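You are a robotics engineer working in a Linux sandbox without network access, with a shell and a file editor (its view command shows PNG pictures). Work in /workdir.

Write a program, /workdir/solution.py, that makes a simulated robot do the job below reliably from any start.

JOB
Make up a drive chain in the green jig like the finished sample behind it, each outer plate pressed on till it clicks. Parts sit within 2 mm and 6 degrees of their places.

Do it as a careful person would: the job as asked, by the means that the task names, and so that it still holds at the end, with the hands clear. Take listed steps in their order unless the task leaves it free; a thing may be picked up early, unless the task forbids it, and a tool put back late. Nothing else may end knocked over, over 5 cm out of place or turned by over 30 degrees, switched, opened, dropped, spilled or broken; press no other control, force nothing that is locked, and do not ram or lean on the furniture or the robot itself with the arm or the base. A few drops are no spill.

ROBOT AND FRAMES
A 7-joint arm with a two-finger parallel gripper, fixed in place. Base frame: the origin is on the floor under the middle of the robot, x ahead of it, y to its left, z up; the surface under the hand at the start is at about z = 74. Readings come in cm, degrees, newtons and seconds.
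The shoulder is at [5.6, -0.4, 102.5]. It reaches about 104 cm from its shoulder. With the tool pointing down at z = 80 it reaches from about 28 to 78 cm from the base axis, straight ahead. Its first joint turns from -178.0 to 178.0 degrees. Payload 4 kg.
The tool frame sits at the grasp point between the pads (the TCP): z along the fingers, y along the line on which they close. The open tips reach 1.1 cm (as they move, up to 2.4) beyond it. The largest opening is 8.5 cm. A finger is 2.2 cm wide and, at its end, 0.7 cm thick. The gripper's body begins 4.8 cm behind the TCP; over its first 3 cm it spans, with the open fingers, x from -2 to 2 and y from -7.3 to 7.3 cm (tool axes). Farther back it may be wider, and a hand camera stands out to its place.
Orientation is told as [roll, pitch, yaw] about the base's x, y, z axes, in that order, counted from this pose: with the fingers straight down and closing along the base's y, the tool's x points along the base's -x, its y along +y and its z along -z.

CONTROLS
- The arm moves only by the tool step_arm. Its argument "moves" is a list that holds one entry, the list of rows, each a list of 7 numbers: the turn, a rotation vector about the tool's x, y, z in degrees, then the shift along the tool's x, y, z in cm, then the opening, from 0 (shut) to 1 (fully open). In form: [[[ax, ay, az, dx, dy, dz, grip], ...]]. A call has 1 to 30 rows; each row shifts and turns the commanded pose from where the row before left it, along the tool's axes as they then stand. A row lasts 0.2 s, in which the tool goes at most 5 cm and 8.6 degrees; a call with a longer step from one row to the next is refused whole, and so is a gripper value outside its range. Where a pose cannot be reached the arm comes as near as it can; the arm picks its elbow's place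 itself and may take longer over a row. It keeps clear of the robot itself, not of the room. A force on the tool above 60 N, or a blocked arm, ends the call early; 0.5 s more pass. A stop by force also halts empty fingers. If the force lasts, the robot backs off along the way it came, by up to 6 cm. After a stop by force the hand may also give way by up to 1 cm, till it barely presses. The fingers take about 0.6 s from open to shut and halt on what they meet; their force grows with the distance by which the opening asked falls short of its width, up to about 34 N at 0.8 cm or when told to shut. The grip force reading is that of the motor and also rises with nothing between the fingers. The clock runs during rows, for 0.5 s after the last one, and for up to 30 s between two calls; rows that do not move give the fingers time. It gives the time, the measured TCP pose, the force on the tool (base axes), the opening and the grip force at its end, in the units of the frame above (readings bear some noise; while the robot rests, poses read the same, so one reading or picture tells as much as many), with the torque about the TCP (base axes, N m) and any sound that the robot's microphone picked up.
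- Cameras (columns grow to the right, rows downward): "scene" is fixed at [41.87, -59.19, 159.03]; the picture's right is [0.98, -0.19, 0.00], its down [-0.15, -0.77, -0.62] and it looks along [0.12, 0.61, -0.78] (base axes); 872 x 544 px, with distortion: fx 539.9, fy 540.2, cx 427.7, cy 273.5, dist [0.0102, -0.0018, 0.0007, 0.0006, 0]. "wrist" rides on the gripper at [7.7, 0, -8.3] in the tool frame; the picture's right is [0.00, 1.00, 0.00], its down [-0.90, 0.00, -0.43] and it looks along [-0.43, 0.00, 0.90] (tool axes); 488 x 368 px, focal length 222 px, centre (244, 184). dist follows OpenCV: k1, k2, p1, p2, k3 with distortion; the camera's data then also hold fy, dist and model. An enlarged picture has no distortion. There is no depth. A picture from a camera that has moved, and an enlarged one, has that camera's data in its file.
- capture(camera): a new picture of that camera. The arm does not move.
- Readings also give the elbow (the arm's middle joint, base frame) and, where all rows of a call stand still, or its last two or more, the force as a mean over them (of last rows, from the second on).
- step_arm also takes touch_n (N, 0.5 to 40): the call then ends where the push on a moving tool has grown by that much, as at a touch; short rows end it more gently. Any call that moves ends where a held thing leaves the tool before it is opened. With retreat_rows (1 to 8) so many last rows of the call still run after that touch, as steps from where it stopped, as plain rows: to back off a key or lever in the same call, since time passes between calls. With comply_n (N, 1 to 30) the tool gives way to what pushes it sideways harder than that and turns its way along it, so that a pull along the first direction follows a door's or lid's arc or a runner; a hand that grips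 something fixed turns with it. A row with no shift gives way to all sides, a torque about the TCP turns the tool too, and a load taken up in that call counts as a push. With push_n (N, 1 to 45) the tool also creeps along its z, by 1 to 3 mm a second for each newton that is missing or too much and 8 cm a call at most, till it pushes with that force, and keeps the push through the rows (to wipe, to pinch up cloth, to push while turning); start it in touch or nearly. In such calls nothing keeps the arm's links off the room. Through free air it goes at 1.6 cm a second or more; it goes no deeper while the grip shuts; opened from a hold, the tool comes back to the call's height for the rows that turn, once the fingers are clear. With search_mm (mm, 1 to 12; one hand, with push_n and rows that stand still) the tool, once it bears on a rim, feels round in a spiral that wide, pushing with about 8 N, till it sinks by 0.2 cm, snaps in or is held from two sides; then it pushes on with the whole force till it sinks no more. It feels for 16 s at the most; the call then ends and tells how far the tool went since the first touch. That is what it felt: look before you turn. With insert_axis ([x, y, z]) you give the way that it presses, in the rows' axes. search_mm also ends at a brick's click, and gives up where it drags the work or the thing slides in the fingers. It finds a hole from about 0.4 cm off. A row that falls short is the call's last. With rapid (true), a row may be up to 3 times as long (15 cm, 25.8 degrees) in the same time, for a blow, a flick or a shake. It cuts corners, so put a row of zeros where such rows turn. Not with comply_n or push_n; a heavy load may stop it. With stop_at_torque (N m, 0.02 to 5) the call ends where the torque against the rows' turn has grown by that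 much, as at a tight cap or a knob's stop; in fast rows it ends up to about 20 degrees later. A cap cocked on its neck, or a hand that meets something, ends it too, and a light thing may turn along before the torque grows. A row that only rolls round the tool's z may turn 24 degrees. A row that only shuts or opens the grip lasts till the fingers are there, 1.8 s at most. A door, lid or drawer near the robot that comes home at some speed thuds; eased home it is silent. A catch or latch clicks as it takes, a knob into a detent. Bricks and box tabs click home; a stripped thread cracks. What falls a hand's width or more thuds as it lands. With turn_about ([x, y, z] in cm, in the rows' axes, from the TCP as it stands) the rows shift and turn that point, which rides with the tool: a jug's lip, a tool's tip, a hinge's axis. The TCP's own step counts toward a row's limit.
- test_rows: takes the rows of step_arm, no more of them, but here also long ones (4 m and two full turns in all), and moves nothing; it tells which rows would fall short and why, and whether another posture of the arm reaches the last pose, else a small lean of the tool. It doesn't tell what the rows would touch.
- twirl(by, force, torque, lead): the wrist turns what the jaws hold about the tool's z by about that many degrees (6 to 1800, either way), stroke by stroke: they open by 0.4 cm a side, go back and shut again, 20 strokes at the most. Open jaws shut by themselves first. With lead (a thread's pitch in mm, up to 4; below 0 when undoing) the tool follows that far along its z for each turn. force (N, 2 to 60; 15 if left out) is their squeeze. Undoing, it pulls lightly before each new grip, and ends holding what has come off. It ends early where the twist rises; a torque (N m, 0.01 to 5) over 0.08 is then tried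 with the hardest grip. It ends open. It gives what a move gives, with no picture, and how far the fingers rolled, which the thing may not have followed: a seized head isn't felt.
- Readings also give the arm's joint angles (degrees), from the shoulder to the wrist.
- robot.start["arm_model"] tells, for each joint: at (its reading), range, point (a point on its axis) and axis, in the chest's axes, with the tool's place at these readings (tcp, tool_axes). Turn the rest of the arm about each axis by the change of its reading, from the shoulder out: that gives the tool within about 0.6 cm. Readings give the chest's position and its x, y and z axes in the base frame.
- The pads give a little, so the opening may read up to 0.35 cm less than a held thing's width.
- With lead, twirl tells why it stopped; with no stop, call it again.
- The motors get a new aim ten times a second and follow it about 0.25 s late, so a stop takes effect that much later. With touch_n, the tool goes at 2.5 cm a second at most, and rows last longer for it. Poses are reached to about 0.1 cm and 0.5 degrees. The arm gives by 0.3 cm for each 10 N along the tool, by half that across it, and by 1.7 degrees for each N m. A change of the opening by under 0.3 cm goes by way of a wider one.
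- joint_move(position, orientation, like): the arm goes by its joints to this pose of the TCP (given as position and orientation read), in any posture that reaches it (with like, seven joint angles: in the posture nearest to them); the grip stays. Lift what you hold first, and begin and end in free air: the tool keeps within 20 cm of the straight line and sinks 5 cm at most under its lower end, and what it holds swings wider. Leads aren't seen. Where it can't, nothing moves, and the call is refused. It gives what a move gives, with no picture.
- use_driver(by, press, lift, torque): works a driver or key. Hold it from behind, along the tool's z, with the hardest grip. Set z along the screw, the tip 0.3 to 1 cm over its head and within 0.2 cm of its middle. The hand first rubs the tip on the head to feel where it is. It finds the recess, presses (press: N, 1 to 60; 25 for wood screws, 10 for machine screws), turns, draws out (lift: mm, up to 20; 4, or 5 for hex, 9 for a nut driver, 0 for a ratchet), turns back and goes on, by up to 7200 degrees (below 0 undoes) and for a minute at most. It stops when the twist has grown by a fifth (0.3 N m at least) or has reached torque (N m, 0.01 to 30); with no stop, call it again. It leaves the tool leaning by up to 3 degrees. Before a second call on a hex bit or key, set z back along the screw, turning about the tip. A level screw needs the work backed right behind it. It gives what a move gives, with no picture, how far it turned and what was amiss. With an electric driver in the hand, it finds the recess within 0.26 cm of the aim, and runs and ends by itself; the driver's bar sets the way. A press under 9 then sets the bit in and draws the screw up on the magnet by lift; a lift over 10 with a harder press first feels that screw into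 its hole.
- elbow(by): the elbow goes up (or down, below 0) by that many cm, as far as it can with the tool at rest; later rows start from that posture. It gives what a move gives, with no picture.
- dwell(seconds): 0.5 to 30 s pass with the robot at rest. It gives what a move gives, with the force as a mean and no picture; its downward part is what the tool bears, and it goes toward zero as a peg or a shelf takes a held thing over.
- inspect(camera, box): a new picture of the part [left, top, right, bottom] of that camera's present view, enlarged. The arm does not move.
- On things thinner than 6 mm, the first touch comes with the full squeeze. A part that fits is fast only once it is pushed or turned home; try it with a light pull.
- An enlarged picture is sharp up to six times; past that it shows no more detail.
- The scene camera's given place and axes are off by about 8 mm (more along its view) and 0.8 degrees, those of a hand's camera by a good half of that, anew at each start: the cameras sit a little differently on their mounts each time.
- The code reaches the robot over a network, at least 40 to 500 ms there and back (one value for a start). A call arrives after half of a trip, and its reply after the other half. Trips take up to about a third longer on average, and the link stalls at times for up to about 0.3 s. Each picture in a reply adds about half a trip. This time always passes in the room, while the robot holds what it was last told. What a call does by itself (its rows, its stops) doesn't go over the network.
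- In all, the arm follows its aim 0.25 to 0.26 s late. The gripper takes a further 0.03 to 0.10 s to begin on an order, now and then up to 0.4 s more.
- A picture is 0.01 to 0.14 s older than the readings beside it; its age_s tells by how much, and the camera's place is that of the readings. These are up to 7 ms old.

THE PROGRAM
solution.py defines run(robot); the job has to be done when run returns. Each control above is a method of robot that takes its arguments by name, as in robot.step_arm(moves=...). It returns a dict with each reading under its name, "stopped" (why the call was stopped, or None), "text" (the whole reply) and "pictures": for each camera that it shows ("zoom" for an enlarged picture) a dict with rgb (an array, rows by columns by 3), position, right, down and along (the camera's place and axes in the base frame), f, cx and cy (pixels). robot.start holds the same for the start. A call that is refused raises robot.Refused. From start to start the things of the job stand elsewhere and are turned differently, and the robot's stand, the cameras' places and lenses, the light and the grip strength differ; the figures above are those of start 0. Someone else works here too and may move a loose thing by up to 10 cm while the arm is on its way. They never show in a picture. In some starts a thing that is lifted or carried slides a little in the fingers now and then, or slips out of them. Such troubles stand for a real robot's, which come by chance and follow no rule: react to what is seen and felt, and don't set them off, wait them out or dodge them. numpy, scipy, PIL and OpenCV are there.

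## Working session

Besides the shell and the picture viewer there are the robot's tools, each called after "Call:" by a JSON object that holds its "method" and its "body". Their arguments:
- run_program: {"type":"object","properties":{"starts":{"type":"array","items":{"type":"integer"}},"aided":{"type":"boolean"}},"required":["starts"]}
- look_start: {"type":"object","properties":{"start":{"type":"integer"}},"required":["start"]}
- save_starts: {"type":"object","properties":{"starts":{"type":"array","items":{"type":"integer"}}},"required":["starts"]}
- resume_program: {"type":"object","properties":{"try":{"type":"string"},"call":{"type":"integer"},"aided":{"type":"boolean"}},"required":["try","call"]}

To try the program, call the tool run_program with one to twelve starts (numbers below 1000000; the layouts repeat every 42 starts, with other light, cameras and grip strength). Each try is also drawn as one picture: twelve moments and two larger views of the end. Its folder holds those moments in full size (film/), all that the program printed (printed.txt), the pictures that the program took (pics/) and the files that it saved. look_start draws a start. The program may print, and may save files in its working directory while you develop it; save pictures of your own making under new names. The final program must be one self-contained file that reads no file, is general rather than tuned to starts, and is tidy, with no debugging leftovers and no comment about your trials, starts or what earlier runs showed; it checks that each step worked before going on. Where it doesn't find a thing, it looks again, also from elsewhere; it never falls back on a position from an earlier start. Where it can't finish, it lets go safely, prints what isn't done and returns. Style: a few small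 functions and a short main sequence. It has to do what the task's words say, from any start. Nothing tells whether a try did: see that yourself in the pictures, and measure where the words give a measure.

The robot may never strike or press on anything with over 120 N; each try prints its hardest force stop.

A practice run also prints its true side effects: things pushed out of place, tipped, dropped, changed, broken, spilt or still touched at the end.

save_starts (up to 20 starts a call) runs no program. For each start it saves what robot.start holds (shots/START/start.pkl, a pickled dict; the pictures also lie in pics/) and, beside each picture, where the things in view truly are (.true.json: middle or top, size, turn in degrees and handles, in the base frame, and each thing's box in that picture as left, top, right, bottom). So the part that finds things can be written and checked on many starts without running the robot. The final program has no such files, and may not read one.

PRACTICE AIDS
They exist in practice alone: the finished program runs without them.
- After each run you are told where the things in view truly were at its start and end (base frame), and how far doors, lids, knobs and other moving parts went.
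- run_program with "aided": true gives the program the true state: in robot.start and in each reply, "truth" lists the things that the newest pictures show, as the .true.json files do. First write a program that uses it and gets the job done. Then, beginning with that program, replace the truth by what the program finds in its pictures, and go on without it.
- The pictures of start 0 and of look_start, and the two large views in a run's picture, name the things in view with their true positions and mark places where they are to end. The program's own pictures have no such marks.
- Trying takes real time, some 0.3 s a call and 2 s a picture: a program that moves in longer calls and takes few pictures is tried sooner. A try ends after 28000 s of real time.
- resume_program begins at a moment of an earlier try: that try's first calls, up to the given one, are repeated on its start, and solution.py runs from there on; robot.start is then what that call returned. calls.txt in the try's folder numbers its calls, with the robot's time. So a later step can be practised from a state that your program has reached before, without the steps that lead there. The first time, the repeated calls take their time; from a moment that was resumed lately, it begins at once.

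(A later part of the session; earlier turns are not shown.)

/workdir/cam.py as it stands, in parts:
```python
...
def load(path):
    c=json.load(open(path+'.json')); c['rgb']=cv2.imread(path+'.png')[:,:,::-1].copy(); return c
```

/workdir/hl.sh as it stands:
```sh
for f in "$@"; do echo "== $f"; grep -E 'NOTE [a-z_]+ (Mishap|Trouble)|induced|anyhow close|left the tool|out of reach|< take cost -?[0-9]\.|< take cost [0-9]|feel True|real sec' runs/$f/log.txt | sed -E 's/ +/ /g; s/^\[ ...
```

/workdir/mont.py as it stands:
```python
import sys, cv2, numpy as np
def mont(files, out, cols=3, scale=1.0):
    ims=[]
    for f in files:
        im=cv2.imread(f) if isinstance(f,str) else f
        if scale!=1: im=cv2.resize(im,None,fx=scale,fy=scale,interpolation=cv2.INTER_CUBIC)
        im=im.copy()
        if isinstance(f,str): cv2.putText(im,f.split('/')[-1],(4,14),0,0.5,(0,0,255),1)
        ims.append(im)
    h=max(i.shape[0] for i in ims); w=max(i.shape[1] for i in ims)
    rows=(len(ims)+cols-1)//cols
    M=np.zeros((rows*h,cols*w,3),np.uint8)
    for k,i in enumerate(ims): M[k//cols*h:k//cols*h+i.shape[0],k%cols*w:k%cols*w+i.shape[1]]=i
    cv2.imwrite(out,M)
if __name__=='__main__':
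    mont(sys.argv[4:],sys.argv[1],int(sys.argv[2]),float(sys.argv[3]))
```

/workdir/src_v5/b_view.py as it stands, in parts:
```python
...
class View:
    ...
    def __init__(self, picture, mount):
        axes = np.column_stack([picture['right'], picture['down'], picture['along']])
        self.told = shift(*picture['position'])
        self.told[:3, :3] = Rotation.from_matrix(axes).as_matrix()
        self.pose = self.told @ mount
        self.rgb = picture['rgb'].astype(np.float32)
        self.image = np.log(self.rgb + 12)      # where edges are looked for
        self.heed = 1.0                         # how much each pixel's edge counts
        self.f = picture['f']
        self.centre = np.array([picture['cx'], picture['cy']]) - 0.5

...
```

Call:
{"method": "run_program", "body": {"starts": [1041,1083,1125,1008,1009,1010,1011,1012,1013,1014,1015,1016], "aided": true}}

```text
start 1041: the program ran to its end; ended at 771 s after 575 calls; force stops 0; side effects: none; picture: runs/024_start1041/film.png
truly, at the start (base frame, cm): pin link middle [36.7, 43.9, 75.1], turned 169.0 degrees; pin link middle [46.6, 28.7, 75.1], turned 107.0 degrees; pin link middle [56.8, 54.7, 75.1], turned 128.0 degrees; pin link middle [43.7, 58.5, 75.1], turned -123.0 degrees; pin link middle [40.6, 34.8, 75.1], turned -39.0 degrees; roller link middle [50.3, 5.8, 74.7], turned -83.0 degrees; roller link middle [85.1, 16.4, 74.7], turned 12.0 degrees; roller link middle [73.2, 24.3, 74.7], turned -68.0 degrees; roller link middle [49.9, -4.1, 74.7], turned 74.0 degrees; roller link middle [43.4, 19.3, 74.7], turned 146.0 degrees; roller link middle [67.7, 9.6, 74.7], turned 114.0 degrees; outer plate middle [58.5, 39.8, 75.3], turned -99.0 degrees; outer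 plate middle [57.5, 33.2, 75.3], turned -99.0 degrees; outer plate middle [56.5, 26.7, 75.3], turned -99.0 degrees; outer plate middle [55.5, 20.2, 75.3], turned -99.0 degrees; outer plate middle [54.4, 13.7, 75.3], turned -99.0 degrees
truly, at the end (base frame, cm): pin link middle [64.0, 23.2, 77.5], turned -90.0 degrees; pin link middle [64.0, 34.6, 77.5], turned 90.0 degrees; pin link middle [64.0, 27.0, 77.5], turned -90.0 degrees; pin link middle [64.0, 19.4, 77.5], turned -90.0 degrees; pin link middle [64.0, 30.8, 77.5], turned 90.0 degrees; roller link middle [64.0, 25.1, 77.4], turned -89.0 degrees; roller link middle [64.0, 17.5, 77.4], turned 90.0 degrees; roller link middle [64.0, 36.5, 77.4], turned -92.0 degrees; roller link middle [64.0, 21.3, 77.4], turned 89.0 degrees; roller link middle [64.0, 28.9, 77.4], turned -89.0 degrees; roller link middle [64.0, 32.7, 77.4], turned -90.0 degrees; outer plate middle [64.0, 19.4, 78.2], turned -90.0 degrees; outer plate middle [64.0, 34.6, 78.2], turned -90.0 degrees; outer plate middle [64.0, 30.8, 78.2], turned -90.0 degrees; outer plate middle [64.0, 27.0, 78.2], turned -90.0 degrees; outer plate middle [64.0, 23.2, 78.2], turned -90.0 degrees
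Trying again: a part slipped out of the fingers
The chain is made up.

start 1083: the program ran to its end; ended at 580 s after 328 calls; force stops 0; side effects: none; picture: runs/024_start1083/film.png
truly, at the start (base frame, cm): pin link middle [36.7, 43.9, 75.1], turned 169.0 degrees; pin link middle [46.6, 28.7, 75.1], turned 107.0 degrees; pin link middle [56.8, 54.7, 75.1], turned 128.0 degrees; pin link middle [43.7, 58.5, 75.1], turned -123.0 degrees; pin link middle [40.6, 34.8, 75.1], turned -39.0 degrees; roller link middle [50.3, 5.8, 74.7], turned -83.0 degrees; roller link middle [85.1, 16.4, 74.7], turned 12.0 degrees; roller link middle [73.2, 24.3, 74.7], turned -68.0 degrees; roller link middle [49.9, -4.1, 74.7], turned 74.0 degrees; roller link middle [43.4, 19.3, 74.7], turned 146.0 degrees; roller link middle [67.7, 9.6, 74.7], turned 114.0 degrees; outer plate middle [58.5, 39.8, 75.3], turned -99.0 degrees; outer plate middle [57.5, 33.2, 75.3], turned -99.0 degrees; outer plate middle [56.5, 26.7, 75.3], turned -99.0 degrees; outer plate middle [55.5, 20.2, 75.3], turned -99.0 degrees; outer plate middle [54.4, 13.7, 75.3], turned -99.0 degrees
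truly, at the end (base frame, cm): pin link middle [64.0, 23.2, 77.5], turned 90.0 degrees; pin link middle [64.0, 34.6, 77.5], turned 90.0 degrees; pin link middle [64.0, 27.0, 77.5], turned 90.0 degrees; pin link middle [43.7, 58.5, 75.1], turned -123.0 degrees; pin link middle [64.0, 30.8, 77.5], turned -90.0 degrees; roller link middle [50.3, 5.8, 74.7], turned -83.0 degrees; roller link middle [85.1, 16.4, 74.7], turned 12.0 degrees; roller link middle [73.2, 24.3, 74.7], turned -68.0 degrees; roller link middle [49.9, -4.1, 74.7], turned 74.0 degrees; roller link middle [43.4, 19.3, 74.7], turned 146.0 degrees; roller link middle [67.7, 9.6, 74.7], turned 114.0 degrees; outer plate middle [58.5, 39.8, 75.3], turned -99.0 degrees; outer plate middle [57.5, 33.2, 75.3], turned -99.0 degrees; outer plate middle [56.5, 26.7, 75.3], turned -99.0 degrees; outer plate middle [55.5, 20.2, 75.3], turned -99.0 degrees; outer plate middle [54.4, 13.7, 75.3], turned -99.0 degrees
Trying again: the fingers shut beside the pin link
Stopped: no pin link was found that the hand can get at. Not fitted: {'pin link': 1, 'roller link': 6, 'outer plate': 5}

start 1125: the program ran to its end; ended at 773 s after 550 calls; force stops 0; side effects: none; picture: runs/024_start1125/film.png
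truly, at the start (base frame, cm): pin link middle [36.7, 43.9, 75.1], turned 169.0 degrees; pin link middle [46.6, 28.7, 75.1], turned 107.0 degrees; pin link middle [56.8, 54.7, 75.1], turned 128.0 degrees; pin link middle [43.7, 58.5, 75.1], turned -123.0 degrees; pin link middle [40.6, 34.8, 75.1], turned -39.0 degrees; roller link middle [50.3, 5.8, 74.7], turned -83.0 degrees; roller link middle [85.1, 16.4, 74.7], turned 12.0 degrees; roller link middle [73.2, 24.3, 74.7], turned -68.0 degrees; roller link middle [49.9, -4.1, 74.7], turned 74.0 degrees; roller link middle [43.4, 19.3, 74.7], turned 146.0 degrees; roller link middle [67.7, 9.6, 74.7], turned 114.0 degrees; outer plate middle [58.5, 39.8, 75.3], turned -99.0 degrees; outer plate middle [57.5, 33.2, 75.3], turned -99.0 degrees; outer plate middle [56.5, 26.7, 75.3], turned -99.0 degrees; outer plate middle [55.5, 20.2, 75.3], turned -99.0 degrees; outer plate middle [54.4, 13.7, 75.3], turned -99.0 degrees
truly, at the end (base frame, cm): pin link middle [64.0, 23.2, 77.5], turned 89.0 degrees; pin link middle [64.0, 27.0, 77.5], turned 90.0 degrees; pin link middle [64.0, 19.4, 77.5], turned -90.0 degrees; pin link middle [64.0, 30.8, 77.5], turned -91.0 degrees; roller link middle [64.0, 25.1, 77.4], turned -91.0 degrees; roller link middle [64.0, 17.5, 77.4], turned -90.0 degrees; roller link middle [64.0, 36.5, 77.4], turned 90.0 degrees; roller link middle [64.0, 21.3, 77.4], turned 90.0 degrees; roller link middle [64.0, 28.9, 77.4], turned 90.0 degrees; roller link middle [64.0, 32.7, 77.4], turned -90.0 degrees; outer plate middle [64.0, 19.4, 78.2], turned -91.0 degrees; outer plate middle [64.0, 34.6, 78.2], turned -90.0 degrees; outer plate middle [64.0, 30.8, 78.2], turned -91.0 degrees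; outer plate middle [64.0, 27.0, 78.2], turned -90.0 degrees; outer plate middle [64.0, 23.2, 78.2], turned -90.0 degrees; plate rail middle [56.5, 26.7, 74.6], turned -99.0 degrees
The chain is made up.

start 1008: the program ran to its end; ended at 782 s after 484 calls; force stops 0; side effects: none; picture: runs/024_start1008/film.png
truly, at the start (base frame, cm): pin link middle [52.1, 9.7, 75.1], turned -7.0 degrees; pin link middle [75.8, -2.2, 75.1], turned 140.0 degrees; pin link middle [51.2, -2.0, 75.1], turned -161.0 degrees; pin link middle [54.6, 34.0, 75.1], turned 133.0 degrees; pin link middle [47.6, 15.1, 75.1], turned 104.0 degrees; roller link middle [55.1, -8.2, 74.7], turned -120.0 degrees; roller link middle [75.6, -8.6, 74.7], turned -156.0 degrees; roller link middle [84.6, -16.0, 74.7], turned -7.0 degrees; roller link middle [47.4, -19.2, 74.7], turned -156.0 degrees; roller link middle [49.6, -33.7, 74.7], turned -177.0 degrees; roller link middle [74.5, 14.5, 74.7], turned 141.0 degrees; outer plate middle [60.3, 11.3, 75.3], turned -89.0 degrees; outer plate middle [60.4, 4.7, 75.3], turned -89.0 degrees; outer plate middle [60.5, -1.9, 75.3], turned -89.0 degrees; outer plate middle [60.7, -8.5, 75.3], turned -89.0 degrees; outer plate middle [60.8, -15.1, 75.3], turned -89.0 degrees
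truly, at the end (base frame, cm): pin link middle [69.0, 5.8, 77.5], turned -90.0 degrees; pin link middle [69.0, 9.6, 77.5], turned -89.0 degrees; pin link middle [69.0, 2.0, 77.5], turned -90.0 degrees; pin link middle [69.0, -5.6, 77.5], turned 90.0 degrees; pin link middle [69.0, -1.8, 77.5], turned 90.0 degrees; roller link middle [69.0, 3.9, 77.4], turned -90.0 degrees; roller link middle [69.0, 7.7, 77.4], turned -90.0 degrees; roller link middle [69.0, 0.1, 77.4], turned 90.0 degrees; roller link middle [69.0, -3.7, 77.4], turned -90.0 degrees; roller link middle [69.0, -7.5, 77.4], turned 90.0 degrees; roller link middle [69.0, 11.6, 77.3], turned 91.0 degrees; outer plate middle [69.0, 9.6, 78.2], turned -89.0 degrees; outer plate middle [69.0, 5.8, 78.2], turned -90.0 degrees; outer plate middle [69.0, 2.0, 78.2], turned -90.0 degrees; outer plate middle [69.0, -1.8, 78.2], turned -90.0 degrees; outer plate middle [69.0, -5.6, 78.2], turned -91.0 degrees
Trying again: a part slipped out of the fingers
The chain is made up.

start 1009: the program ran to its end; ended at 517 s after 417 calls; force stops 0; side effects: none; picture: runs/024_start1009/film.png
truly, at the start (base frame, cm): pin link middle [60.8, 43.8, 75.1], turned 152.0 degrees; pin link middle [44.3, 15.9, 75.1], turned 170.0 degrees; pin link middle [59.4, 36.9, 75.1], turned -122.0 degrees; pin link middle [69.2, 30.8, 75.1], turned -145.0 degrees; pin link middle [71.5, 14.4, 75.1], turned -147.0 degrees; roller link middle [51.2, 22.4, 74.7], turned 60.0 degrees; roller link middle [63.7, -23.6, 74.7], turned -94.0 degrees; roller link middle [47.1, 8.4, 74.7], turned -158.0 degrees; roller link middle [47.7, -4.2, 74.7], turned -136.0 degrees; roller link middle [66.3, -9.8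, 74.7], turned 59.0 degrees; roller link middle [64.9, -18.2, 74.7], turned 144.0 degrees; outer plate middle [58.0, 18.2, 75.3], turned -91.0 degrees; outer plate middle [57.9, 11.6, 75.3], turned -91.0 degrees; outer plate middle [57.8, 5.0, 75.3], turned -91.0 degrees; outer plate middle [57.7, -1.6, 75.3], turned -91.0 degrees; outer plate middle [57.6, -8.2, 75.3], turned -91.0 degrees
truly, at the end (base frame, cm): pin link middle [64.0, -0.6, 77.5], turned 90.0 degrees; pin link middle [64.0, 10.8, 77.5], turned 90.0 degrees; pin link middle [64.0, 3.2, 77.5], turned 90.0 degrees; pin link middle [64.0, 7.0, 77.5], turned 90.0 degrees; roller link middle [64.0, 16.6, 77.4], turned 90.0 degrees; roller link middle [64.0, -2.5, 77.3], turned -90.0 degrees; roller link middle [64.0, 12.8, 77.4], turned 90.0 degrees; roller link middle [64.0, 5.1, 77.4], turned 90.0 degrees; roller link middle [64.0, 8.9, 77.4], turned 89.0 degrees; roller link middle [64.0, 1.3, 77.4], turned 89.0 degrees; outer plate middle [64.0, -0.6, 78.2], turned -90.0 degrees; outer plate middle [64.0, 14.7, 78.2], turned -90.0 degrees; outer plate middle [64.0, 10.8, 78.2], turned -90.0 degrees; outer plate middle [64.0, 7.0, 78.2], turned -90.0 degrees; outer plate middle [64.0, 3.2, 78.2], turned -90.0 degrees; plate rail middle [57.8, 5.0, 74.6], turned -91.0 degrees
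The chain is made up.

start 1010: the program ran to its end; ended at 677 s after 520 calls; force stops 0; side effects: none; picture: runs/024_start1010/film.png
truly, at the start (base frame, cm): pin link middle [49.3, 28.2, 75.1], turned -6.0 degrees; pin link middle [47.6, 43.1, 75.1], turned -8.0 degrees; pin link middle [69.3, 30.5, 75.1], turned -101.0 degrees; pin link middle [43.2, 62.5, 75.1], turned -140.0 degrees; pin link middle [57.5, 54.1, 75.1], turned -117.0 degrees; roller link middle [73.6, 22.5, 74.7], turned 83.0 degrees; roller link middle [85.3, 14.8, 74.7], turned 34.0 degrees; roller link middle [35.6, 17.4, 74.7], turned 79.0 degrees; roller link middle [40.0, 32.8, 74.7], turned -86.0 degrees; roller link middle [66.9, 13.8, 74.7], turned 11.0 degrees; roller link middle [58.9, -0.5, 74.7], turned -46.0 degrees; outer plate middle [55.2, 47.4, 75.3], turned -84.0 degrees; outer plate middle [55.9, 40.9, 75.3], turned -84.0 degrees; outer plate middle [56.7, 34.3, 75.3], turned -84.0 degrees; outer plate middle [57.4, 27.8, 75.3], turned -84.0 degrees; outer plate middle [58.1, 21.2, 75.3], turned -84.0 degrees
truly, at the end (base frame, cm): pin link middle [64.0, 37.0, 77.5], turned 91.0 degrees; pin link middle [64.0, 33.2, 77.5], turned 89.0 degrees; pin link middle [64.0, 40.8, 77.5], turned -90.0 degrees; pin link middle [64.0, 29.4, 77.5], turned -90.0 degrees; pin link middle [64.0, 44.7, 77.5], turned -90.0 degrees; roller link middle [64.0, 46.5, 77.4], turned 90.0 degrees; roller link middle [64.0, 35.1, 77.4], turned 90.0 degrees; roller link middle [64.0, 31.3, 77.4], turned 90.0 degrees; roller link middle [64.0, 42.7, 77.4], turned -91.0 degrees; roller link middle [64.0, 38.9, 77.4], turned 90.0 degrees; roller link middle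 [64.0, 27.5, 77.4], turned 90.0 degrees; outer plate middle [64.0, 29.4, 78.2], turned -91.0 degrees; outer plate middle [64.0, 44.7, 78.2], turned 90.0 degrees; outer plate middle [64.0, 40.8, 78.2], turned -90.0 degrees; outer plate middle [64.0, 37.0, 78.2], turned -90.0 degrees; outer plate middle [64.0, 33.2, 78.2], turned -90.0 degrees
Trying again: a part slipped out of the fingers
Trying again: a part slipped out of the fingers
The chain is made up.

start 1011: the program ran to its end; ended at 538 s after 453 calls; force stops 0; side effects: none; picture: runs/024_start1011/film.png
truly, at the start (base frame, cm): pin link middle [41.8, 1.8, 75.1], turned 18.0 degrees; pin link middle [60.3, 30.8, 75.1], turned -84.0 degrees; pin link middle [73.2, -1.5, 75.1], turned -168.0 degrees; pin link middle [60.7, 21.5, 75.1], turned -133.0 degrees; pin link middle [53.5, 23.8, 75.1], turned 61.0 degrees; roller link middle [57.2, -23.4, 74.7], turned -105.0 degrees; roller link middle [52.2, -34.3, 74.7], turned -103.0 degrees; roller link middle [66.1, -16.8, 74.7], turned -9.0 degrees; roller link middle [44.1, -14.5, 74.7], turned -77.0 degrees; roller link middle [58.7, -32.6, 74.7], turned -131.0 degrees; roller link middle [83.9, -17.3, 74.7], turned 92.0 degrees; outer plate middle [57.6, 13.4, 75.3], turned -101.0 degrees; outer plate middle [56.4, 7.0, 75.3], turned -101.0 degrees; outer plate middle [55.2, 0.5, 75.3], turned -101.0 degrees; outer plate middle [54.0, -6.0, 75.3], turned -101.0 degrees; outer plate middle [52.7, -12.5, 75.3], turned -101.0 degrees
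truly, at the end (base frame, cm): pin link middle [64.0, 2.0, 77.5], turned 90.0 degrees; pin link middle [64.0, -5.6, 77.5], turned -90.0 degrees; pin link middle [64.0, 5.8, 77.5], turned -90.0 degrees; pin link middle [64.0, 9.6, 77.5], turned -90.0 degrees; pin link middle [64.0, -1.8, 77.5], turned 90.0 degrees; roller link middle [64.0, 3.9, 77.4], turned -91.0 degrees; roller link middle [64.0, -7.5, 77.4], turned -90.0 degrees; roller link middle [64.0, 11.5, 77.3], turned 90.0 degrees; roller link middle [64.0, 7.7, 77.4], turned -90.0 degrees; roller link middle [64.0, -3.7, 77.4], turned -90.0 degrees; roller link middle [64.0, 0.1, 77.4], turned 91.0 degrees; outer plate middle [64.0, 9.6, 78.2], turned -90.0 degrees; outer plate middle [64.0, 5.8, 78.2], turned -90.0 degrees; outer plate middle [64.0, 2.0, 78.2], turned -90.0 degrees; outer plate middle [64.0, -1.8, 78.2], turned -90.0 degrees; outer plate middle [64.0, -5.6, 78.2], turned -91.0 degrees
The chain is made up.

start 1012: the program ran to its end; ended at 661 s after 472 calls; force stops 0; side effects: none; picture: runs/024_start1012/film.png
truly, at the start (base frame, cm): pin link middle [52.2, 50.5, 75.1], turned -48.0 degrees; pin link middle [61.1, 44.5, 75.1], turned 42.0 degrees; pin link middle [42.6, 27.1, 75.1], turned 113.0 degrees; pin link middle [72.7, 25.5, 75.1], turned -105.0 degrees; pin link middle [71.0, 18.3, 75.1], turned -4.0 degrees; roller link middle [58.7, -11.7, 74.7], turned -69.0 degrees; roller link middle [63.8, -4.3, 74.7], turned -105.0 degrees; roller link middle [46.1, 15.7, 74.7], turned 135.0 degrees; roller link middle [69.6, 8.3, 74.7], turned -117.0 degrees; roller link middle [76.4, -5.9, 74.7], turned -95.0 degrees; roller link middle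 [42.2, 0.7, 74.7], turned 17.0 degrees; outer plate middle [55.3, 32.0, 75.3], turned -93.0 degrees; outer plate middle [54.9, 25.5, 75.3], turned -93.0 degrees; outer plate middle [54.6, 18.9, 75.3], turned -93.0 degrees; outer plate middle [54.2, 12.3, 75.3], turned -93.0 degrees; outer plate middle [53.8, 5.7, 75.3], turned -93.0 degrees
truly, at the end (base frame, cm): pin link middle [64.0, 9.4, 77.5], turned -90.0 degrees; pin link middle [64.0, 13.2, 77.5], turned 90.0 degrees; pin link middle [64.0, 17.0, 77.5], turned 90.0 degrees; pin link middle [64.0, 24.6, 77.5], turned -90.0 degrees; pin link middle [64.0, 20.8, 77.5], turned 90.0 degrees; roller link middle [64.0, 11.3, 77.4], turned -90.0 degrees; roller link middle [64.0, 18.9, 77.4], turned 91.0 degrees; roller link middle [64.0, 22.7, 77.4], turned -90.0 degrees; roller link middle [64.0, 26.6, 77.4], turned -89.0 degrees; roller link middle [64.0, 15.1, 77.4], turned -90.0 degrees; roller link middle [64.0, 7.4, 77.4], turned 90.0 degrees; outer plate middle [64.0, 9.4, 78.2], turned -90.0 degrees; outer plate middle [64.0, 24.6, 78.2], turned -90.0 degrees; outer plate middle [64.0, 20.8, 78.2], turned -90.0 degrees; outer plate middle [64.0, 17.0, 78.2], turned -90.0 degrees; outer plate middle [64.0, 13.2, 78.2], turned -90.0 degrees
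Trying again: a part slipped out of the fingers
Trying again: a part slipped out of the fingers
The chain is made up.

start 1013: the program ran to its end; ended at 813 s after 468 calls; force stops 0; side effects: none; picture: runs/024_start1013/film.png
truly, at the start (base frame, cm): pin link middle [58.8, 44.2, 75.1], turned -27.0 degrees; pin link middle [75.3, 17.5, 75.1], turned 4.0 degrees; pin link middle [48.0, 30.3, 75.1], turned 96.0 degrees; pin link middle [74.8, 34.5, 75.1], turned -37.0 degrees; pin link middle [55.7, 30.7, 75.1], turned -11.0 degrees; roller link middle [76.1, 3.0, 74.7], turned -18.0 degrees; roller link middle [51.0, 14.4, 74.7], turned 58.0 degrees; roller link middle [77.0, -15.3, 74.7], turned -84.0 degrees; roller link middle [51.2, 21.1, 74.7], turned 60.0 degrees; roller link middle [57.8, -21.7, 74.7], turned -23.0 degrees; roller link middle [42.0, -7.4, 74.7], turned -94.0 degrees; outer plate middle [59.5, 25.2, 75.3], turned -90.0 degrees; outer plate middle [59.5, 18.6, 75.3], turned -90.0 degrees; outer plate middle [59.5, 12.0, 75.3], turned -90.0 degrees; outer plate middle [59.5, 5.4, 75.3], turned -90.0 degrees; outer plate middle [59.5, -1.2, 75.3], turned -90.0 degrees
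truly, at the end (base frame, cm): pin link middle [69.0, 4.4, 77.5], turned -90.0 degrees; pin link middle [69.0, 19.6, 77.5], turned 90.0 degrees; pin link middle [69.0, 8.2, 77.5], turned 90.0 degrees; pin link middle [69.0, 12.0, 77.5], turned -90.0 degrees; pin link middle [69.0, 15.8, 77.5], turned 90.0 degrees; roller link middle [69.0, 17.7, 77.4], turned 90.0 degrees; roller link middle [69.0, 13.9, 77.4], turned 89.0 degrees; roller link middle [69.0, 10.1, 77.4], turned 90.0 degrees; roller link middle [69.0, 21.6, 77.4], turned 89.0 degrees; roller link middle [69.0, 6.3, 77.4], turned -89.0 degrees; roller link middle [69.0, 2.5, 77.4], turned -90.0 degrees; outer plate middle [69.0, 4.4, 78.2], turned -90.0 degrees; outer plate middle [69.0, 19.6, 78.2], turned -90.0 degrees; outer plate middle [69.0, 15.8, 78.2], turned -89.0 degrees; outer plate middle [69.0, 12.0, 78.2], turned -90.0 degrees; outer plate middle [69.0, 8.2, 78.2], turned -90.0 degrees
Trying again: the fingers shut beside the pin link
The chain is made up.

start 1014: the program ran to its end; ended at 712 s after 484 calls; force stops 0; side effects: none; picture: runs/024_start1014/film.png
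truly, at the start (base frame, cm): pin link middle [61.7, 28.7, 75.1], turned -101.0 degrees; pin link middle [77.5, 21.6, 75.1], turned -56.0 degrees; pin link middle [61.0, 52.4, 75.1], turned -53.0 degrees; pin link middle [68.5, 35.6, 75.1], turned -1.0 degrees; pin link middle [55.3, 46.3, 75.1], turned -36.0 degrees; roller link middle [73.9, -5.2, 74.7], turned -31.0 degrees; roller link middle [88.6, -22.7, 74.7], turned -43.0 degrees; roller link middle [76.2, 9.7, 74.7], turned -13.0 degrees; roller link middle [61.9, -25.2, 74.7], turned 133.0 degrees; roller link middle [69.1, -19.6, 74.7], turned -137.0 degrees; roller link middle [48.1, -3.6, 74.7], turned -101.0 degrees; outer plate middle [59.3, 22.1, 75.3], turned -90.0 degrees; outer plate middle [59.4, 15.5, 75.3], turned -90.0 degrees; outer plate middle [59.4, 8.9, 75.3], turned -90.0 degrees; outer plate middle [59.4, 2.3, 75.3], turned -90.0 degrees; outer plate middle [59.4, -4.3, 75.3], turned -90.0 degrees
truly, at the end (base frame, cm): pin link middle [69.0, 15.8, 77.5], turned -91.0 degrees; pin link middle [69.0, 4.4, 77.5], turned -90.0 degrees; pin link middle [69.0, 12.0, 77.5], turned 90.0 degrees; pin link middle [69.0, 8.2, 77.5], turned 89.0 degrees; roller link middle [69.0, 17.7, 77.4], turned 91.0 degrees; roller link middle [69.0, 2.5, 77.4], turned -91.0 degrees; roller link middle [69.0, 21.5, 77.4], turned 90.0 degrees; roller link middle [69.0, 6.3, 77.4], turned 90.0 degrees; roller link middle [69.0, 10.1, 77.4], turned -91.0 degrees; roller link middle [69.0, 13.9, 77.4], turned -90.0 degrees; outer plate middle [69.0, 19.6, 78.2], turned -90.0 degrees; outer plate middle [69.0, 15.8, 78.2], turned -91.0 degrees; outer plate middle [69.0, 12.0, 78.2], turned -90.0 degrees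; outer plate middle [69.0, 8.2, 78.2], turned -91.0 degrees; outer plate middle [69.0, 4.4, 78.2], turned -90.0 degrees; plate rail middle [59.3, 8.9, 74.6], turned -90.0 degrees
Trying again: the fingers shut beside the pin link
The chain is made up.

start 1015: the program ran to its end; ended at 536 s after 430 calls; force stops 0; side effects: none; picture: runs/024_start1015/film.png
truly, at the start (base frame, cm): pin link middle [64.3, 15.5, 75.1], turned -35.0 degrees; pin link middle [77.5, -3.9, 75.1], turned -27.0 degrees; pin link middle [78.3, -9.3, 75.1], turned -87.0 degrees; pin link middle [60.5, 29.2, 75.1], turned -38.0 degrees; pin link middle [57.4, 21.9, 75.1], turned -149.0 degrees; roller link middle [57.6, -32.0, 74.7], turned -6.0 degrees; roller link middle [82.9, -32.3, 74.7], turned 6.0 degrees; roller link middle [51.1, -16.0, 74.7], turned -168.0 degrees; roller link middle [76.4, -14.8, 74.7], turned -91.0 degrees; roller link middle [48.1, -9.5, 74.7], turned -143.0 degrees; roller link middle [76.3, -24.9, 74.7], turned 27.0 degrees; outer plate middle [57.2, 6.8, 75.3], turned -77.0 degrees; outer plate middle [58.6, 0.3, 75.3], turned -77.0 degrees; outer plate middle [60.1, -6.1, 75.3], turned -77.0 degrees; outer plate middle [61.5, -12.5, 75.3], turned -77.0 degrees; outer plate middle [63.0, -19.0, 75.3], turned -77.0 degrees
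truly, at the end (base frame, cm): pin link middle [69.0, 4.6, 77.5], turned -90.0 degrees; pin link middle [69.0, 0.8, 77.5], turned -90.0 degrees; pin link middle [69.0, -3.0, 77.5], turned -90.0 degrees; pin link middle [69.0, -10.6, 77.5], turned -90.0 degrees; pin link middle [69.0, -6.8, 77.5], turned 91.0 degrees; roller link middle [69.0, -8.7, 77.4], turned -90.0 degrees; roller link middle [69.0, -12.5, 77.4], turned -90.0 degrees; roller link middle [69.0, -1.1, 77.4], turned 90.0 degrees; roller link middle [69.0, 6.6, 77.3], turned -90.0 degrees; roller link middle [69.0, 2.7, 77.4], turned 90.0 degrees; roller link middle [69.0, -4.9, 77.4], turned -90.0 degrees; outer plate middle [69.0, -10.6, 78.2], turned -90.0 degrees; outer plate middle [69.0, 4.6, 78.2], turned -90.0 degrees; outer plate middle [69.0, 0.8, 78.2], turned -90.0 degrees; outer plate middle [69.0, -3.0, 78.2], turned -90.0 degrees; outer plate middle [69.0, -6.8, 78.2], turned -89.0 degrees
The chain is made up.

start 1016: the program ran to its end; ended at 613 s after 498 calls; force stops 0; side effects: none; picture: runs/024_start1016/film.png
truly, at the start (base frame, cm): pin link middle [79.4, 22.9, 75.1], turned -123.0 degrees; pin link middle [56.5, 23.4, 75.1], turned -64.0 degrees; pin link middle [62.2, 32.1, 75.1], turned 129.0 degrees; pin link middle [56.9, 42.6, 75.1], turned 124.0 degrees; pin link middle [72.2, 35.0, 75.1], turned -117.0 degrees; roller link middle [61.3, -19.0, 74.7], turned 0.0 degrees; roller link middle [76.7, -6.6, 74.7], turned -139.0 degrees; roller link middle [82.5, -16.9, 74.7], turned 138.0 degrees; roller link middle [89.7, -15.8, 74.7], turned -91.0 degrees; roller link middle [74.6, 7.9, 74.7], turned -158.0 degrees; roller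 link middle [54.4, -25.5, 74.7], turned 9.0 degrees; outer plate middle [59.8, 16.3, 75.3], turned -95.0 degrees; outer plate middle [59.3, 9.7, 75.3], turned -95.0 degrees; outer plate middle [58.7, 3.1, 75.3], turned -95.0 degrees; outer plate middle [58.2, -3.5, 75.3], turned -95.0 degrees; outer plate middle [57.6, -10.0, 75.3], turned -95.0 degrees
truly, at the end (base frame, cm): pin link middle [69.0, 10.8, 77.5], turned -90.0 degrees; pin link middle [69.0, 7.0, 77.5], turned 90.0 degrees; pin link middle [69.0, -0.6, 77.5], turned 90.0 degrees; pin link middle [69.0, 3.2, 77.5], turned -90.0 degrees; roller link middle [69.0, 8.9, 77.4], turned 90.0 degrees; roller link middle [69.0, 12.7, 77.4], turned -90.0 degrees; roller link middle [69.0, 5.1, 77.4], turned -90.0 degrees; roller link middle [69.0, 1.3, 77.4], turned -90.0 degrees; roller link middle [69.0, 16.5, 77.3], turned -90.0 degrees; roller link middle [69.0, -2.5, 77.4], turned 90.0 degrees; outer plate middle [69.0, 14.6, 78.2], turned -90.0 degrees; outer plate middle [69.0, 10.8, 78.2], turned -90.0 degrees; outer plate middle [69.0, 7.0, 78.2], turned -90.0 degrees; outer plate middle [69.0, 3.2, 78.2], turned -89.0 degrees; outer plate middle [69.0, -0.6, 78.2], turned -90.0 degrees; plate rail middle [58.8, 3.1, 74.6], turned -95.0 degrees
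The chain is made up.
```

```bash
cd /workdir; md5sum final_v5.py; sh hl.sh 024_start1083 024_start1041 024_start1013 024_start1014; grep -n -E 'NOTE|< scan|< take|> hunt|> choose|match (scan|take)' runs/024_start1083/log.txt | sed -E 's/ +/ /g' | cut -c1-230 | head -70
```

```text
13d12ee2af641dd7382a212f7aeba2ea  final_v5.py
== 024_start1083
101  shut beside the P
135 close P 0.55 tilt 0 jig [-10.01 -32.73 1.06] TRUE d[ 0.06 -0.02 0.04] tilt 0
175 < take cost 1.3 w 0.6 feel False lean 5/5
326 choose Trouble no P was found that the hand can get at
328 real seconds 1111 cpu 436
== 024_start1041
125 < take cost 1.3 w 0.6 feel False lean 5/5
126 . 2 [56.69, 54.65, 83.04]  row 2: the held thing left the tool
145 close P 0.55 tilt 0 jig [-27.79 -7.2 1.09] TRUE d[ 0.04 -0.02 0.01] tilt 0
156 < take cost 1.3 w 0.6 feel False lean 5/5
405 < take cost 24.6 w 1.8 feel False lean 20/20
575 real seconds 1203 cpu 97
== 024_start1013
100 < take cost 2.5 w 0.6 feel False lean 10/10
128  shut beside the P
149 close P 0.55 tilt 0 jig [-23.21 -5.06 1.09] TRUE d[0. 0.01 0.01] tilt 0
468 real seconds 1213 cpu 63
== 024_start1014
78  shut beside the P
99 close P 0.53 tilt 1 jig [-3.46 7.93 1.08] TRUE d[0. 0.03 0.02] tilt 0
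193 < take cost 2.5 w 0.6 feel False lean 10/10
336 < take cost 7.5 w 1.8 feel False lean 30/30
484 real seconds 1076 cpu 54
27:[ 35 48.3] > choose pin link
33:[ 41 57.7] match scan pin link 0.71 off [ -0.33 -0.11 0. -73.32 0. 0. ] at [ 46.7 28.78 74. -73.32] TRUE d[-0.1 -0.08 -0.02] yaw 107.0 tilt 0 z [74.0, 76.2]
34:[ 41 57.7] match scan outer plate 0.70 off [ -0.08 0.16 0. -73.22 0. 0. ] at [ 46.67 28.73 74. -73.22] TRUE d[ 9.83 -2.03 1.19] yaw -99.0 tilt 0 z [75.2, 75.4]
35:[ 42 57.7] match scan pin link 0.70 off [ -0.49 -0.08 0. -38.51 0. 0. ] at [ 40.71 34.86 74. -38.51] TRUE d[-0.11 -0.06 -0.02] yaw -39.0 tilt 0 z [74.0, 76.2]
36:[ 43 57.7] match scan roller link 0.72 off [ 0.08 -1.58 0. -67.96 0. 0. ] at [ 73.22 24.34 74. -67.96] TRUE d[-0.02 -0.04 -0.02] yaw -68.0 tilt 0 z [74.0, 75.4]
37:[ 44 57.7] match scan outer plate 0.69 off [-0.06 0.12 0. 81.68 0. 0. ] at [57.37 32.88 74. 81.68] TRUE d[0.13 0.32 1.19] yaw -99.0 tilt 0 z [75.2, 75.4]
38:[ 44 57.7] match scan outer plate 1.10 off [-0.07 0.06 0. 81.09 0. 0. ] at [57.53 33.3 75.2 81.09] TRUE d[-0.03 -0.1 -0.02] yaw -99.0 tilt 0 z [75.2, 75.4]
39:[ 45 57.7] match scan outer plate 1.13 off [-0.1 0.04 0. 81.13 0. 0. ] at [58.56 39.81 75.2 81.13] TRUE d[-0.06 -0.01 -0.02] yaw -99.0 tilt 0 z [75.2, 75.4]
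40:[ 46 57.7] match scan outer plate 1.09 off [-0.08 -0.2 0. 81.24 0. 0. ] at [56.51 26.8 75.2 81.24] TRUE d[-0.01 -0.1 -0.02] yaw -99.0 tilt 0 z [75.2, 75.4]
41:[ 47 57.7] match scan pin link 0.73 off [ -0.12 -0.25 0. -10.74 0. 0. ] at [ 36.85 43.89 74. -10.74] TRUE d[-0.15 0.01 -0.02] yaw 169.0 tilt 0 z [74.0, 76.2]
42:[ 47 57.7] < scan p p r o o o p 
47:[ 52 74.3] match scan roller link 1.05 off [ -0.38 -0. 0. -34.13 0. 0. ] at [ 43.46 19.34 74. -34.13] TRUE d[-0.06 -0.04 -0.02] yaw 146.0 tilt 0 z [74.0, 75.4]
48:[ 53 74.3] match scan roller link 0.94 off [ -0.33 -0.05 0. -82.99 0. 0. ] at [ 50.33 5.86 74. -82.99] TRUE d[-0.03 -0.06 -0.02] yaw -83.0 tilt 0 z [74.0, 75.4]
49:[ 54 74.3] match scan roller link 0.77 off [ -0.24 0.04 0. -65.39 0. 0. ] at [ 67.67 9.67 74. -65.39] TRUE d[ 0.03 -0.07 -0.02] yaw 114.0 tilt 0 z [74.0, 75.4]
50:[ 55 74.3] match scan outer plate 0.69 off [-0.22 -0.13 0. 81.14 0. 0. ] at [55.18 20.05 74. 81.14] TRUE d[0.32 0.15 1.19] yaw -99.0 tilt 0 z [75.2, 75.4]
51:[ 55 74.3] match scan outer plate 1.11 off [-0.2 -0.09 0. 81.22 0. 0. ] at [55.47 20.22 75.2 81.22] TRUE d[ 0.03 -0.02 -0.02] yaw -99.0 tilt 0 z [75.2, 75.4]
52:[ 56 74.3] match scan outer plate 0.70 off [ 0.01 0.23 0. 81.47 0. 0. ] at [54.14 13.38 74. 81.47] TRUE d[0.26 0.32 1.19] yaw -99.0 tilt 0 z [75.2, 75.4]
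53:[ 56 74.3] match scan outer plate 1.11 off [ 0.01 0.18 0. 81.2 0. 0. ] at [54.46 13.72 75.2 81.2 ] TRUE d[-0.06 -0.02 -0.02] yaw -99.0 tilt 0 z [75.2, 75.4]
54:[ 59 74.3] < scan p p r o o o p r r r o o 
59:[ 64 93.7] match scan roller link 0.91 off [-0.34 0.44 0. 73.83 0. 0. ] at [49.92 -4.1 74. 73.83] TRUE d[-0.02 0. -0.02] yaw 74.0 tilt 0 z [74.0, 75.4]
60:[ 64 93.7] < scan p p r o o o p r r r o o r 
65:[ 69 102.8] match scan pin link 0.80 off [ 0.01 -0.07 0. -52.19 0. 0. ] at [ 56.81 54.74 74. -52.19] TRUE d[-0.01 -0.04 -0.02] yaw 128.0 tilt 0 z [74.0, 76.2]
66:[ 69 102.8] match scan outer plate 0.70 off [ 0.01 0.03 0. -52.02 0. 0. ] at [ 56.82 54.72 74. -52.02] TRUE d[ 1.68 -14.92 1.19] yaw -99.0 tilt 0 z [75.2, 75.4]
67:[ 69 102.8] < scan p p r o o o p r r r o o r p 
72:[ 73 110.7] match take pin link 0.79 off [-0.04 -0.1 0. 0.29 0. 0. ] at [ 46.58 28.79 74. -73.03] TRUE d[ 0.02 -0.09 -0.02] yaw 107.0 tilt 0 z [74.0, 76.2]
83:[ 83 123.6] < take cost -19.6 w 0.6 feel False lean 0/0 held [ 0.02 0. 3. 180. 0. 180. ]
99:[ 91 142.8] > choose pin link
105:[ 96 151.2] match take pin link 0.95 off [ 0. -0.07 0. -0.74 0. 0. ] at [ 40.66 34.8 74. -39.25] TRUE d[-0.06 -0. -0.02] yaw -39.0 tilt 0 z [74.0, 76.2]
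111:[ 101 159.3] NOTE take Mishap the fingers shut beside the pin link
112:[ 101 159.3] > hunt pin link
118:[ 109 167.5] < scan r o o o p r r r o o r p 
166:[ 135 249.5] > choose pin link
171:[ 139 259.6] match take pin link 0.93 off [-0.02 -0. 0. 0.11 0. 0. ] at [ 31.27 37.01 74. 139.83] TRUE d[ 0.03 -0.01 -0.02] yaw -40.0 tilt 0 z [74.0, 76.2]
187:[ 154 277.4] < take cost -19.6 w 0.6 feel False lean 0/0 held [ -0.01 0. 2.99 180. 0. 180. ]
203:[ 162 289.0] > choose pin link
209:[ 167 297.8] match take pin link 0.81 off [-0. -0.02 0. -0.2 0. 0. ] at [ 56.79 54.74 74. -52.38] TRUE d[ 0.01 -0.04 -0.02] yaw 128.0 tilt 0 z [74.0, 76.2]
218:[ 175 308.8] < take cost 1.3 w 0.6 feel False lean 5/5 held [ -0.14 0.02 3.13 89.89 -0.51 175. ]
231:[ 188 325.2] match scan pin link 0.80 off [ -0.3 0.09 0. -54.77 0. 0. ] at [ 44.98 39.07 74. -54.77] TRUE d[ 0.02 -0.07 -0.02] yaw 125.0 tilt 0 z [74.0, 76.2]
232:[ 188 325.2] match scan outer plate 0.75 off [ -0.29 0.19 0. -54.82 0. 0. ] at [ 44.98 39.03 74. -54.82] TRUE d[13.52 0.77 1.19] yaw -99.0 tilt 0 z [75.2, 75.4]
233:[ 189 325.2] < scan r o o o p r r r o o r p 
236:[ 189 325.2] > choose pin link
241:[ 193 335.4] match take pin link 0.72 off [-0.03 -0.09 0. 0.42 0. 0. ] at [ 44.89 39.04 74. -54.35] TRUE d[ 0.11 -0.04 -0.02] yaw 125.0 tilt 0 z [74.0, 76.2]
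248:[ 199 344.0] < take cost -19.5 w 0.6 feel False lean 0/0 held [ -0.01 0. 2.98 180. 0. 180. ]
264:[ 207 354.8] > choose pin link
270:[ 212 362.3] match take pin link 0.91 off [-0.07 -0. 0. -0.39 0. 0. ] at [ 36.77 43.9 74. -11.13] TRUE d[-0.07 -0. -0.02] yaw 169.0 tilt 0 z [74.0, 76.2]
277:[ 218 371.4] < take cost -19.7 w 0.6 feel False lean 0/0 held [ -0.06 0. 3.01 -0. 0. 180. ]
293:[ 226 382.7] > choose pin link
299:[ 232 394.0] match scan outer plate 1.12 off [-0.61 0.19 0. 81.01 0. 0. ] at [58.57 39.79 75.2 81.01] TRUE d[-0.07 0.01 -0.02] yaw -99.0 tilt 0 z [75.2, 75.4]
300:[ 233 394.0] match scan outer plate 0.70 off [-0.05 0.04 0. 81.18 0. 0. ] at [57.38 32.87 74. 81.18] TRUE d[0.12 0.33 1.19] yaw -99.0 tilt 0 z [75.2, 75.4]
301:[ 233 394.0] match scan outer plate 1.12 off [-0.05 -0.01 0. 81.18 0. 0. ] at [57.55 33.29 75.2 81.18] TRUE d[-0.05 -0.09 -0.02] yaw -99.0 tilt 0 z [75.2, 75.4]
302:[ 235 394.0] match scan outer plate 1.09 off [-0.09 -0.27 0. 81.14 0. 0. ] at [56.52 26.78 75.2 81.14] TRUE d[-0.02 -0.08 -0.02] yaw -99.0 tilt 0 z [75.2, 75.4]
303:[ 235 394.0] < scan o o o 
308:[ 240 405.8] match scan roller link 0.78 off [ 0.17 -0.5 0. -68.04 0. 0. ] at [ 73.23 24.31 74. -68.04] TRUE d[-0.03 -0.01 -0.02] yaw -68.0 tilt 0 z [74.0, 75.4]
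309:[ 241 405.8] match scan roller link 1.04 off [ -0.45 0.06 0. -34.07 0. 0. ] at [ 43.46 19.36 74. -34.07] TRUE d[-0.06 -0.06 -0.02] yaw 146.0 tilt 0 z [74.0, 75.4]
310:[ 242 405.8] match scan roller link 0.96 off [ -0.3 -0.07 0. -83.13 0. 0. ] at [ 50.34 5.88 74. -83.13] TRUE d[-0.04 -0.08 -0.02] yaw -83.0 tilt 0 z [74.0, 75.4]
311:[ 243 405.8] match scan roller link 0.79 off [ -0.25 -0. 0. -65.33 0. 0. ] at [ 67.69 9.67 74. -65.33] TRUE d[ 0.01 -0.07 -0.02] yaw 114.0 tilt 0 z [74.0, 75.4]
312:[ 244 405.8] match scan outer plate 1.12 off [-0.06 -0.03 0. 81.16 0. 0. ] at [55.48 20.24 75.2 81.16] TRUE d[ 0.02 -0.04 -0.02] yaw -99.0 tilt 0 z [75.2, 75.4]
313:[ 245 405.8] match scan outer plate 0.69 off [ 0.02 0.02 0. 81.4 0. 0. ] at [54.16 13.38 74. 81.4 ] TRUE d[0.24 0.32 1.19] yaw -99.0 tilt 0 z [75.2, 75.4]
314:[ 245 405.8] match scan outer plate 1.11 off [ 0.01 -0.03 0. 81.17 0. 0. ] at [54.47 13.73 75.2 81.17] TRUE d[-0.07 -0.03 -0.02] yaw -99.0 tilt 0 z [75.2, 75.4]
315:[ 247 405.8] < scan o o o r r r r o o 
320:[ 252 425.1] match scan roller link 0.94 off [-0.32 0.65 0. 73.89 0. 0. ] at [49.93 -4.12 74. 73.89] TRUE d[-0.03 0.02 -0.02] yaw 74.0 tilt 0 z [74.0, 75.4]
321:[ 252 425.1] < scan o o o r r r r o o r 
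326:[ 256 434.4] < scan o o o r r r r o o r 
331:[ 260 442.5] < scan o o o r r r r o o r 
336:[ 266 447.6] < scan o o o r r r r o o r 
341:[ 276 456.2] < scan o o o r r r r o o r 
346:[ 282 471.1] < scan o o o r r r r o o r 
351:[ 287 480.4] < scan o o o r r r r o o r 
356:[ 292 487.0] match scan roller link 0.74 off [ 0.04 -0.07 0. 11.87 0. 0. ] at [85.11 16.4 74. 11.87] TRUE d[-0.01 0. -0.02] yaw 12.0 tilt 0 z [74.0, 75.4]
357:[ 294 487.0] < scan o o o r r r r o o r r 
```

```bash
cd /workdir; python3 - <<'E'
import glob,json,numpy as np,cv2
from mont import mont
P='runs/024_start1083/pics/'
ims=[]
for f in sorted(glob.glob(P+'*_wrist.png'))+[P+'000_scene.png']:
    j=json.load(open(f.replace('.png','.json')))
    if not ims: print(j.keys())
    R=np.column_stack([j['right'],j['down'],j['along']]); s=R.T@(np.array([43.7,58.5,74.9])-j['position'])
    u=s[:2]/s[2]*j['f']+[j['cx'],j['cy']]
    im=cv2.imread(f)
    if s[2]>0 and 0<u[0]<im.shape[1] and 0<u[1]<im.shape[0] and 'wrist' in f:
        cv2.circle(im,tuple(int(x) for x in u),22,(0,0,255),1); cv2.putText(im,f[-13:],(4,14),0,0.5,(0,0,255),1); ims.append(im); print(f,u.round(),round(s[2]))
mont(ims[:9],'m.png',3,1.2)
E
```

```text
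dict_keys(['position', 'right', 'down', 'along', 'f', 'cx', 'cy', 'age_s'])
runs/024_start1083/pics/000_wrist.png [401. 125.] 38
runs/024_start1083/pics/084_wrist.png [108. 152.] 29
runs/024_start1083/pics/294_wrist.png [107. 152.] 29
runs/024_start1083/pics/299_wrist.png [295.  73.] 26
runs/024_start1083/pics/303_wrist.png [279. 236.] 39
runs/024_start1083/pics/309_wrist.png [272. 333.] 51
```

View /workdir/m.png

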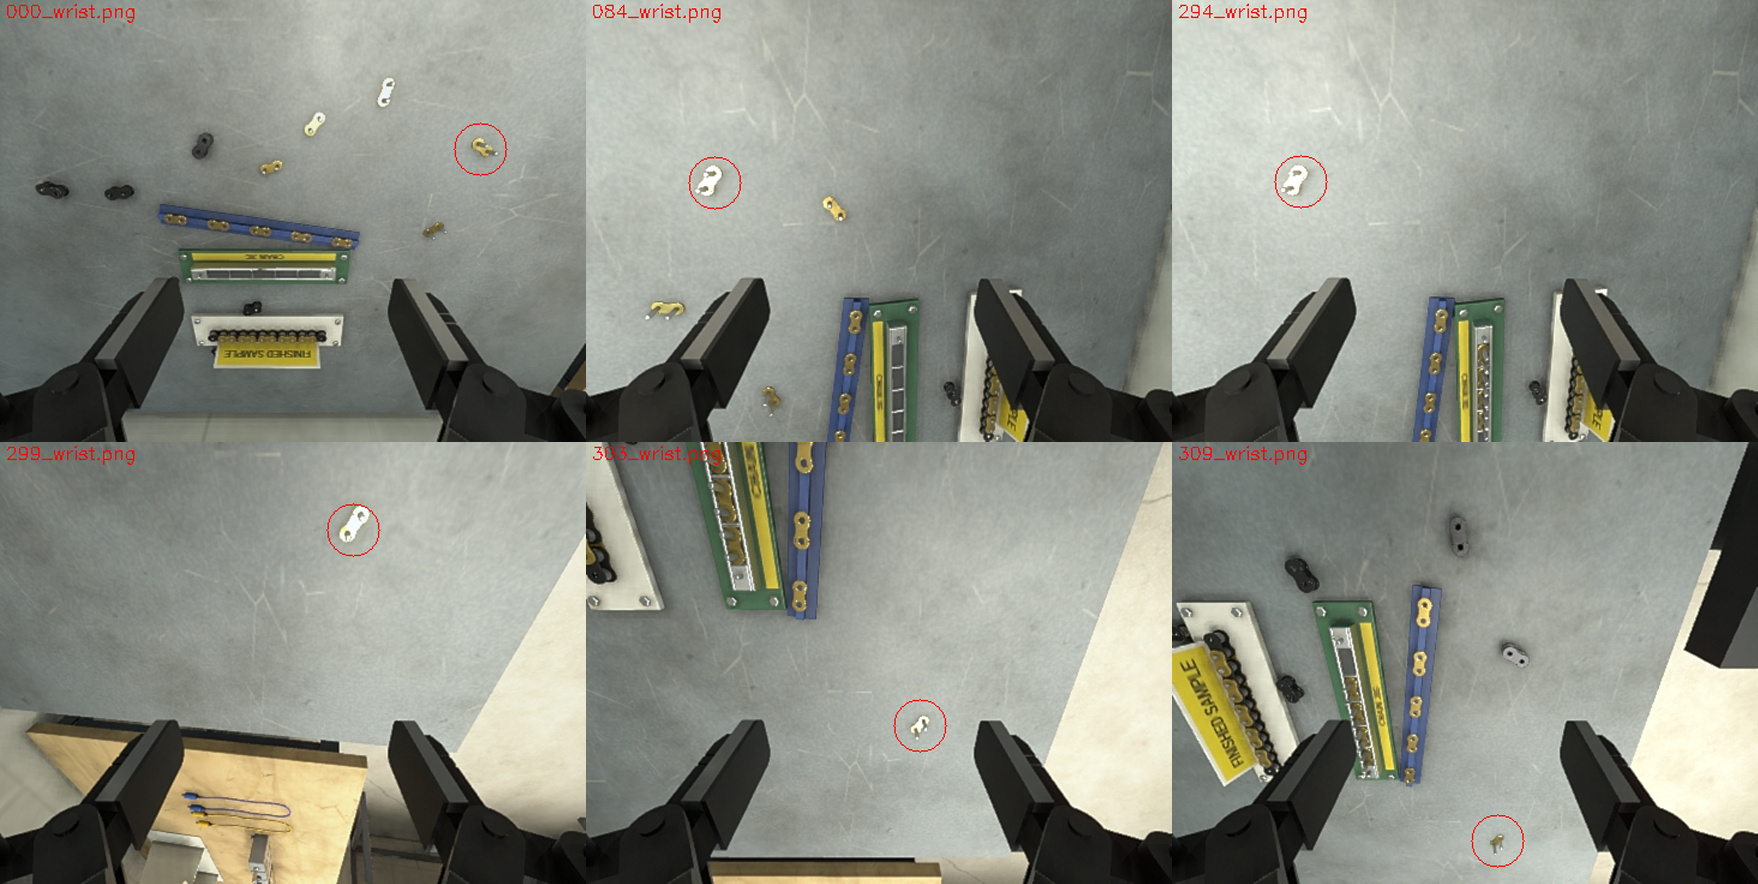

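```bash
cd /workdir; ls shots | tr '\n' ' '; echo; for d in runs/*; do n=$(ls $d/pics 2>/dev/null | grep -c wrist.png); [ $n -gt 0 ] && echo -n "$(basename $d):$n "; done; echo; ls shots/0/pics; python3 -c "
import json;t=json.load(open('shots/0/pics/000_scene.true.json'));print(type(t), t[0] if isinstance(t,list) else list(t)[:5])"; cat build.sh; nproc; df -h . | tail -1
```

```text
0 1 10 11 12 13 139 14 15 16 17 18 19 2 20 21 22 23 24 25 26 27 28 29 3 30 31 32 33 34 35 36 37 38 39 4 47 5 55 59 6 7 8 9 97 
023_start1031:7 023_start1032:7 023_start1033:6 023_start1035:7 023_start1036:6 023_start1038:8 023_start1039:9 023_start1041:30 023_start1043:7 023_start1046:11 023_start40:10 023_start41:6 024_start1008:8 024_start1009:6 024_start1010:9 024_start1011:7 024_start1012:8 024_start1013:8 024_start1014:9 024_start1015:7 024_start1016:9 024_start1041:16 024_start1083:21 024_start1125:18 
000_scene.json
000_scene.png
000_scene.true.json
000_wrist.json
000_wrist.png
000_wrist.true.json
<class 'dict'> ['time_s', 'things']
cd /workdir; cat src/[a-y]_*.py $1 > solution.py; python3 -c "import solution" && rm -f log.txt; wc -l solution.py
2
/dev/vda        252G  2.8G   79G   4% /
```

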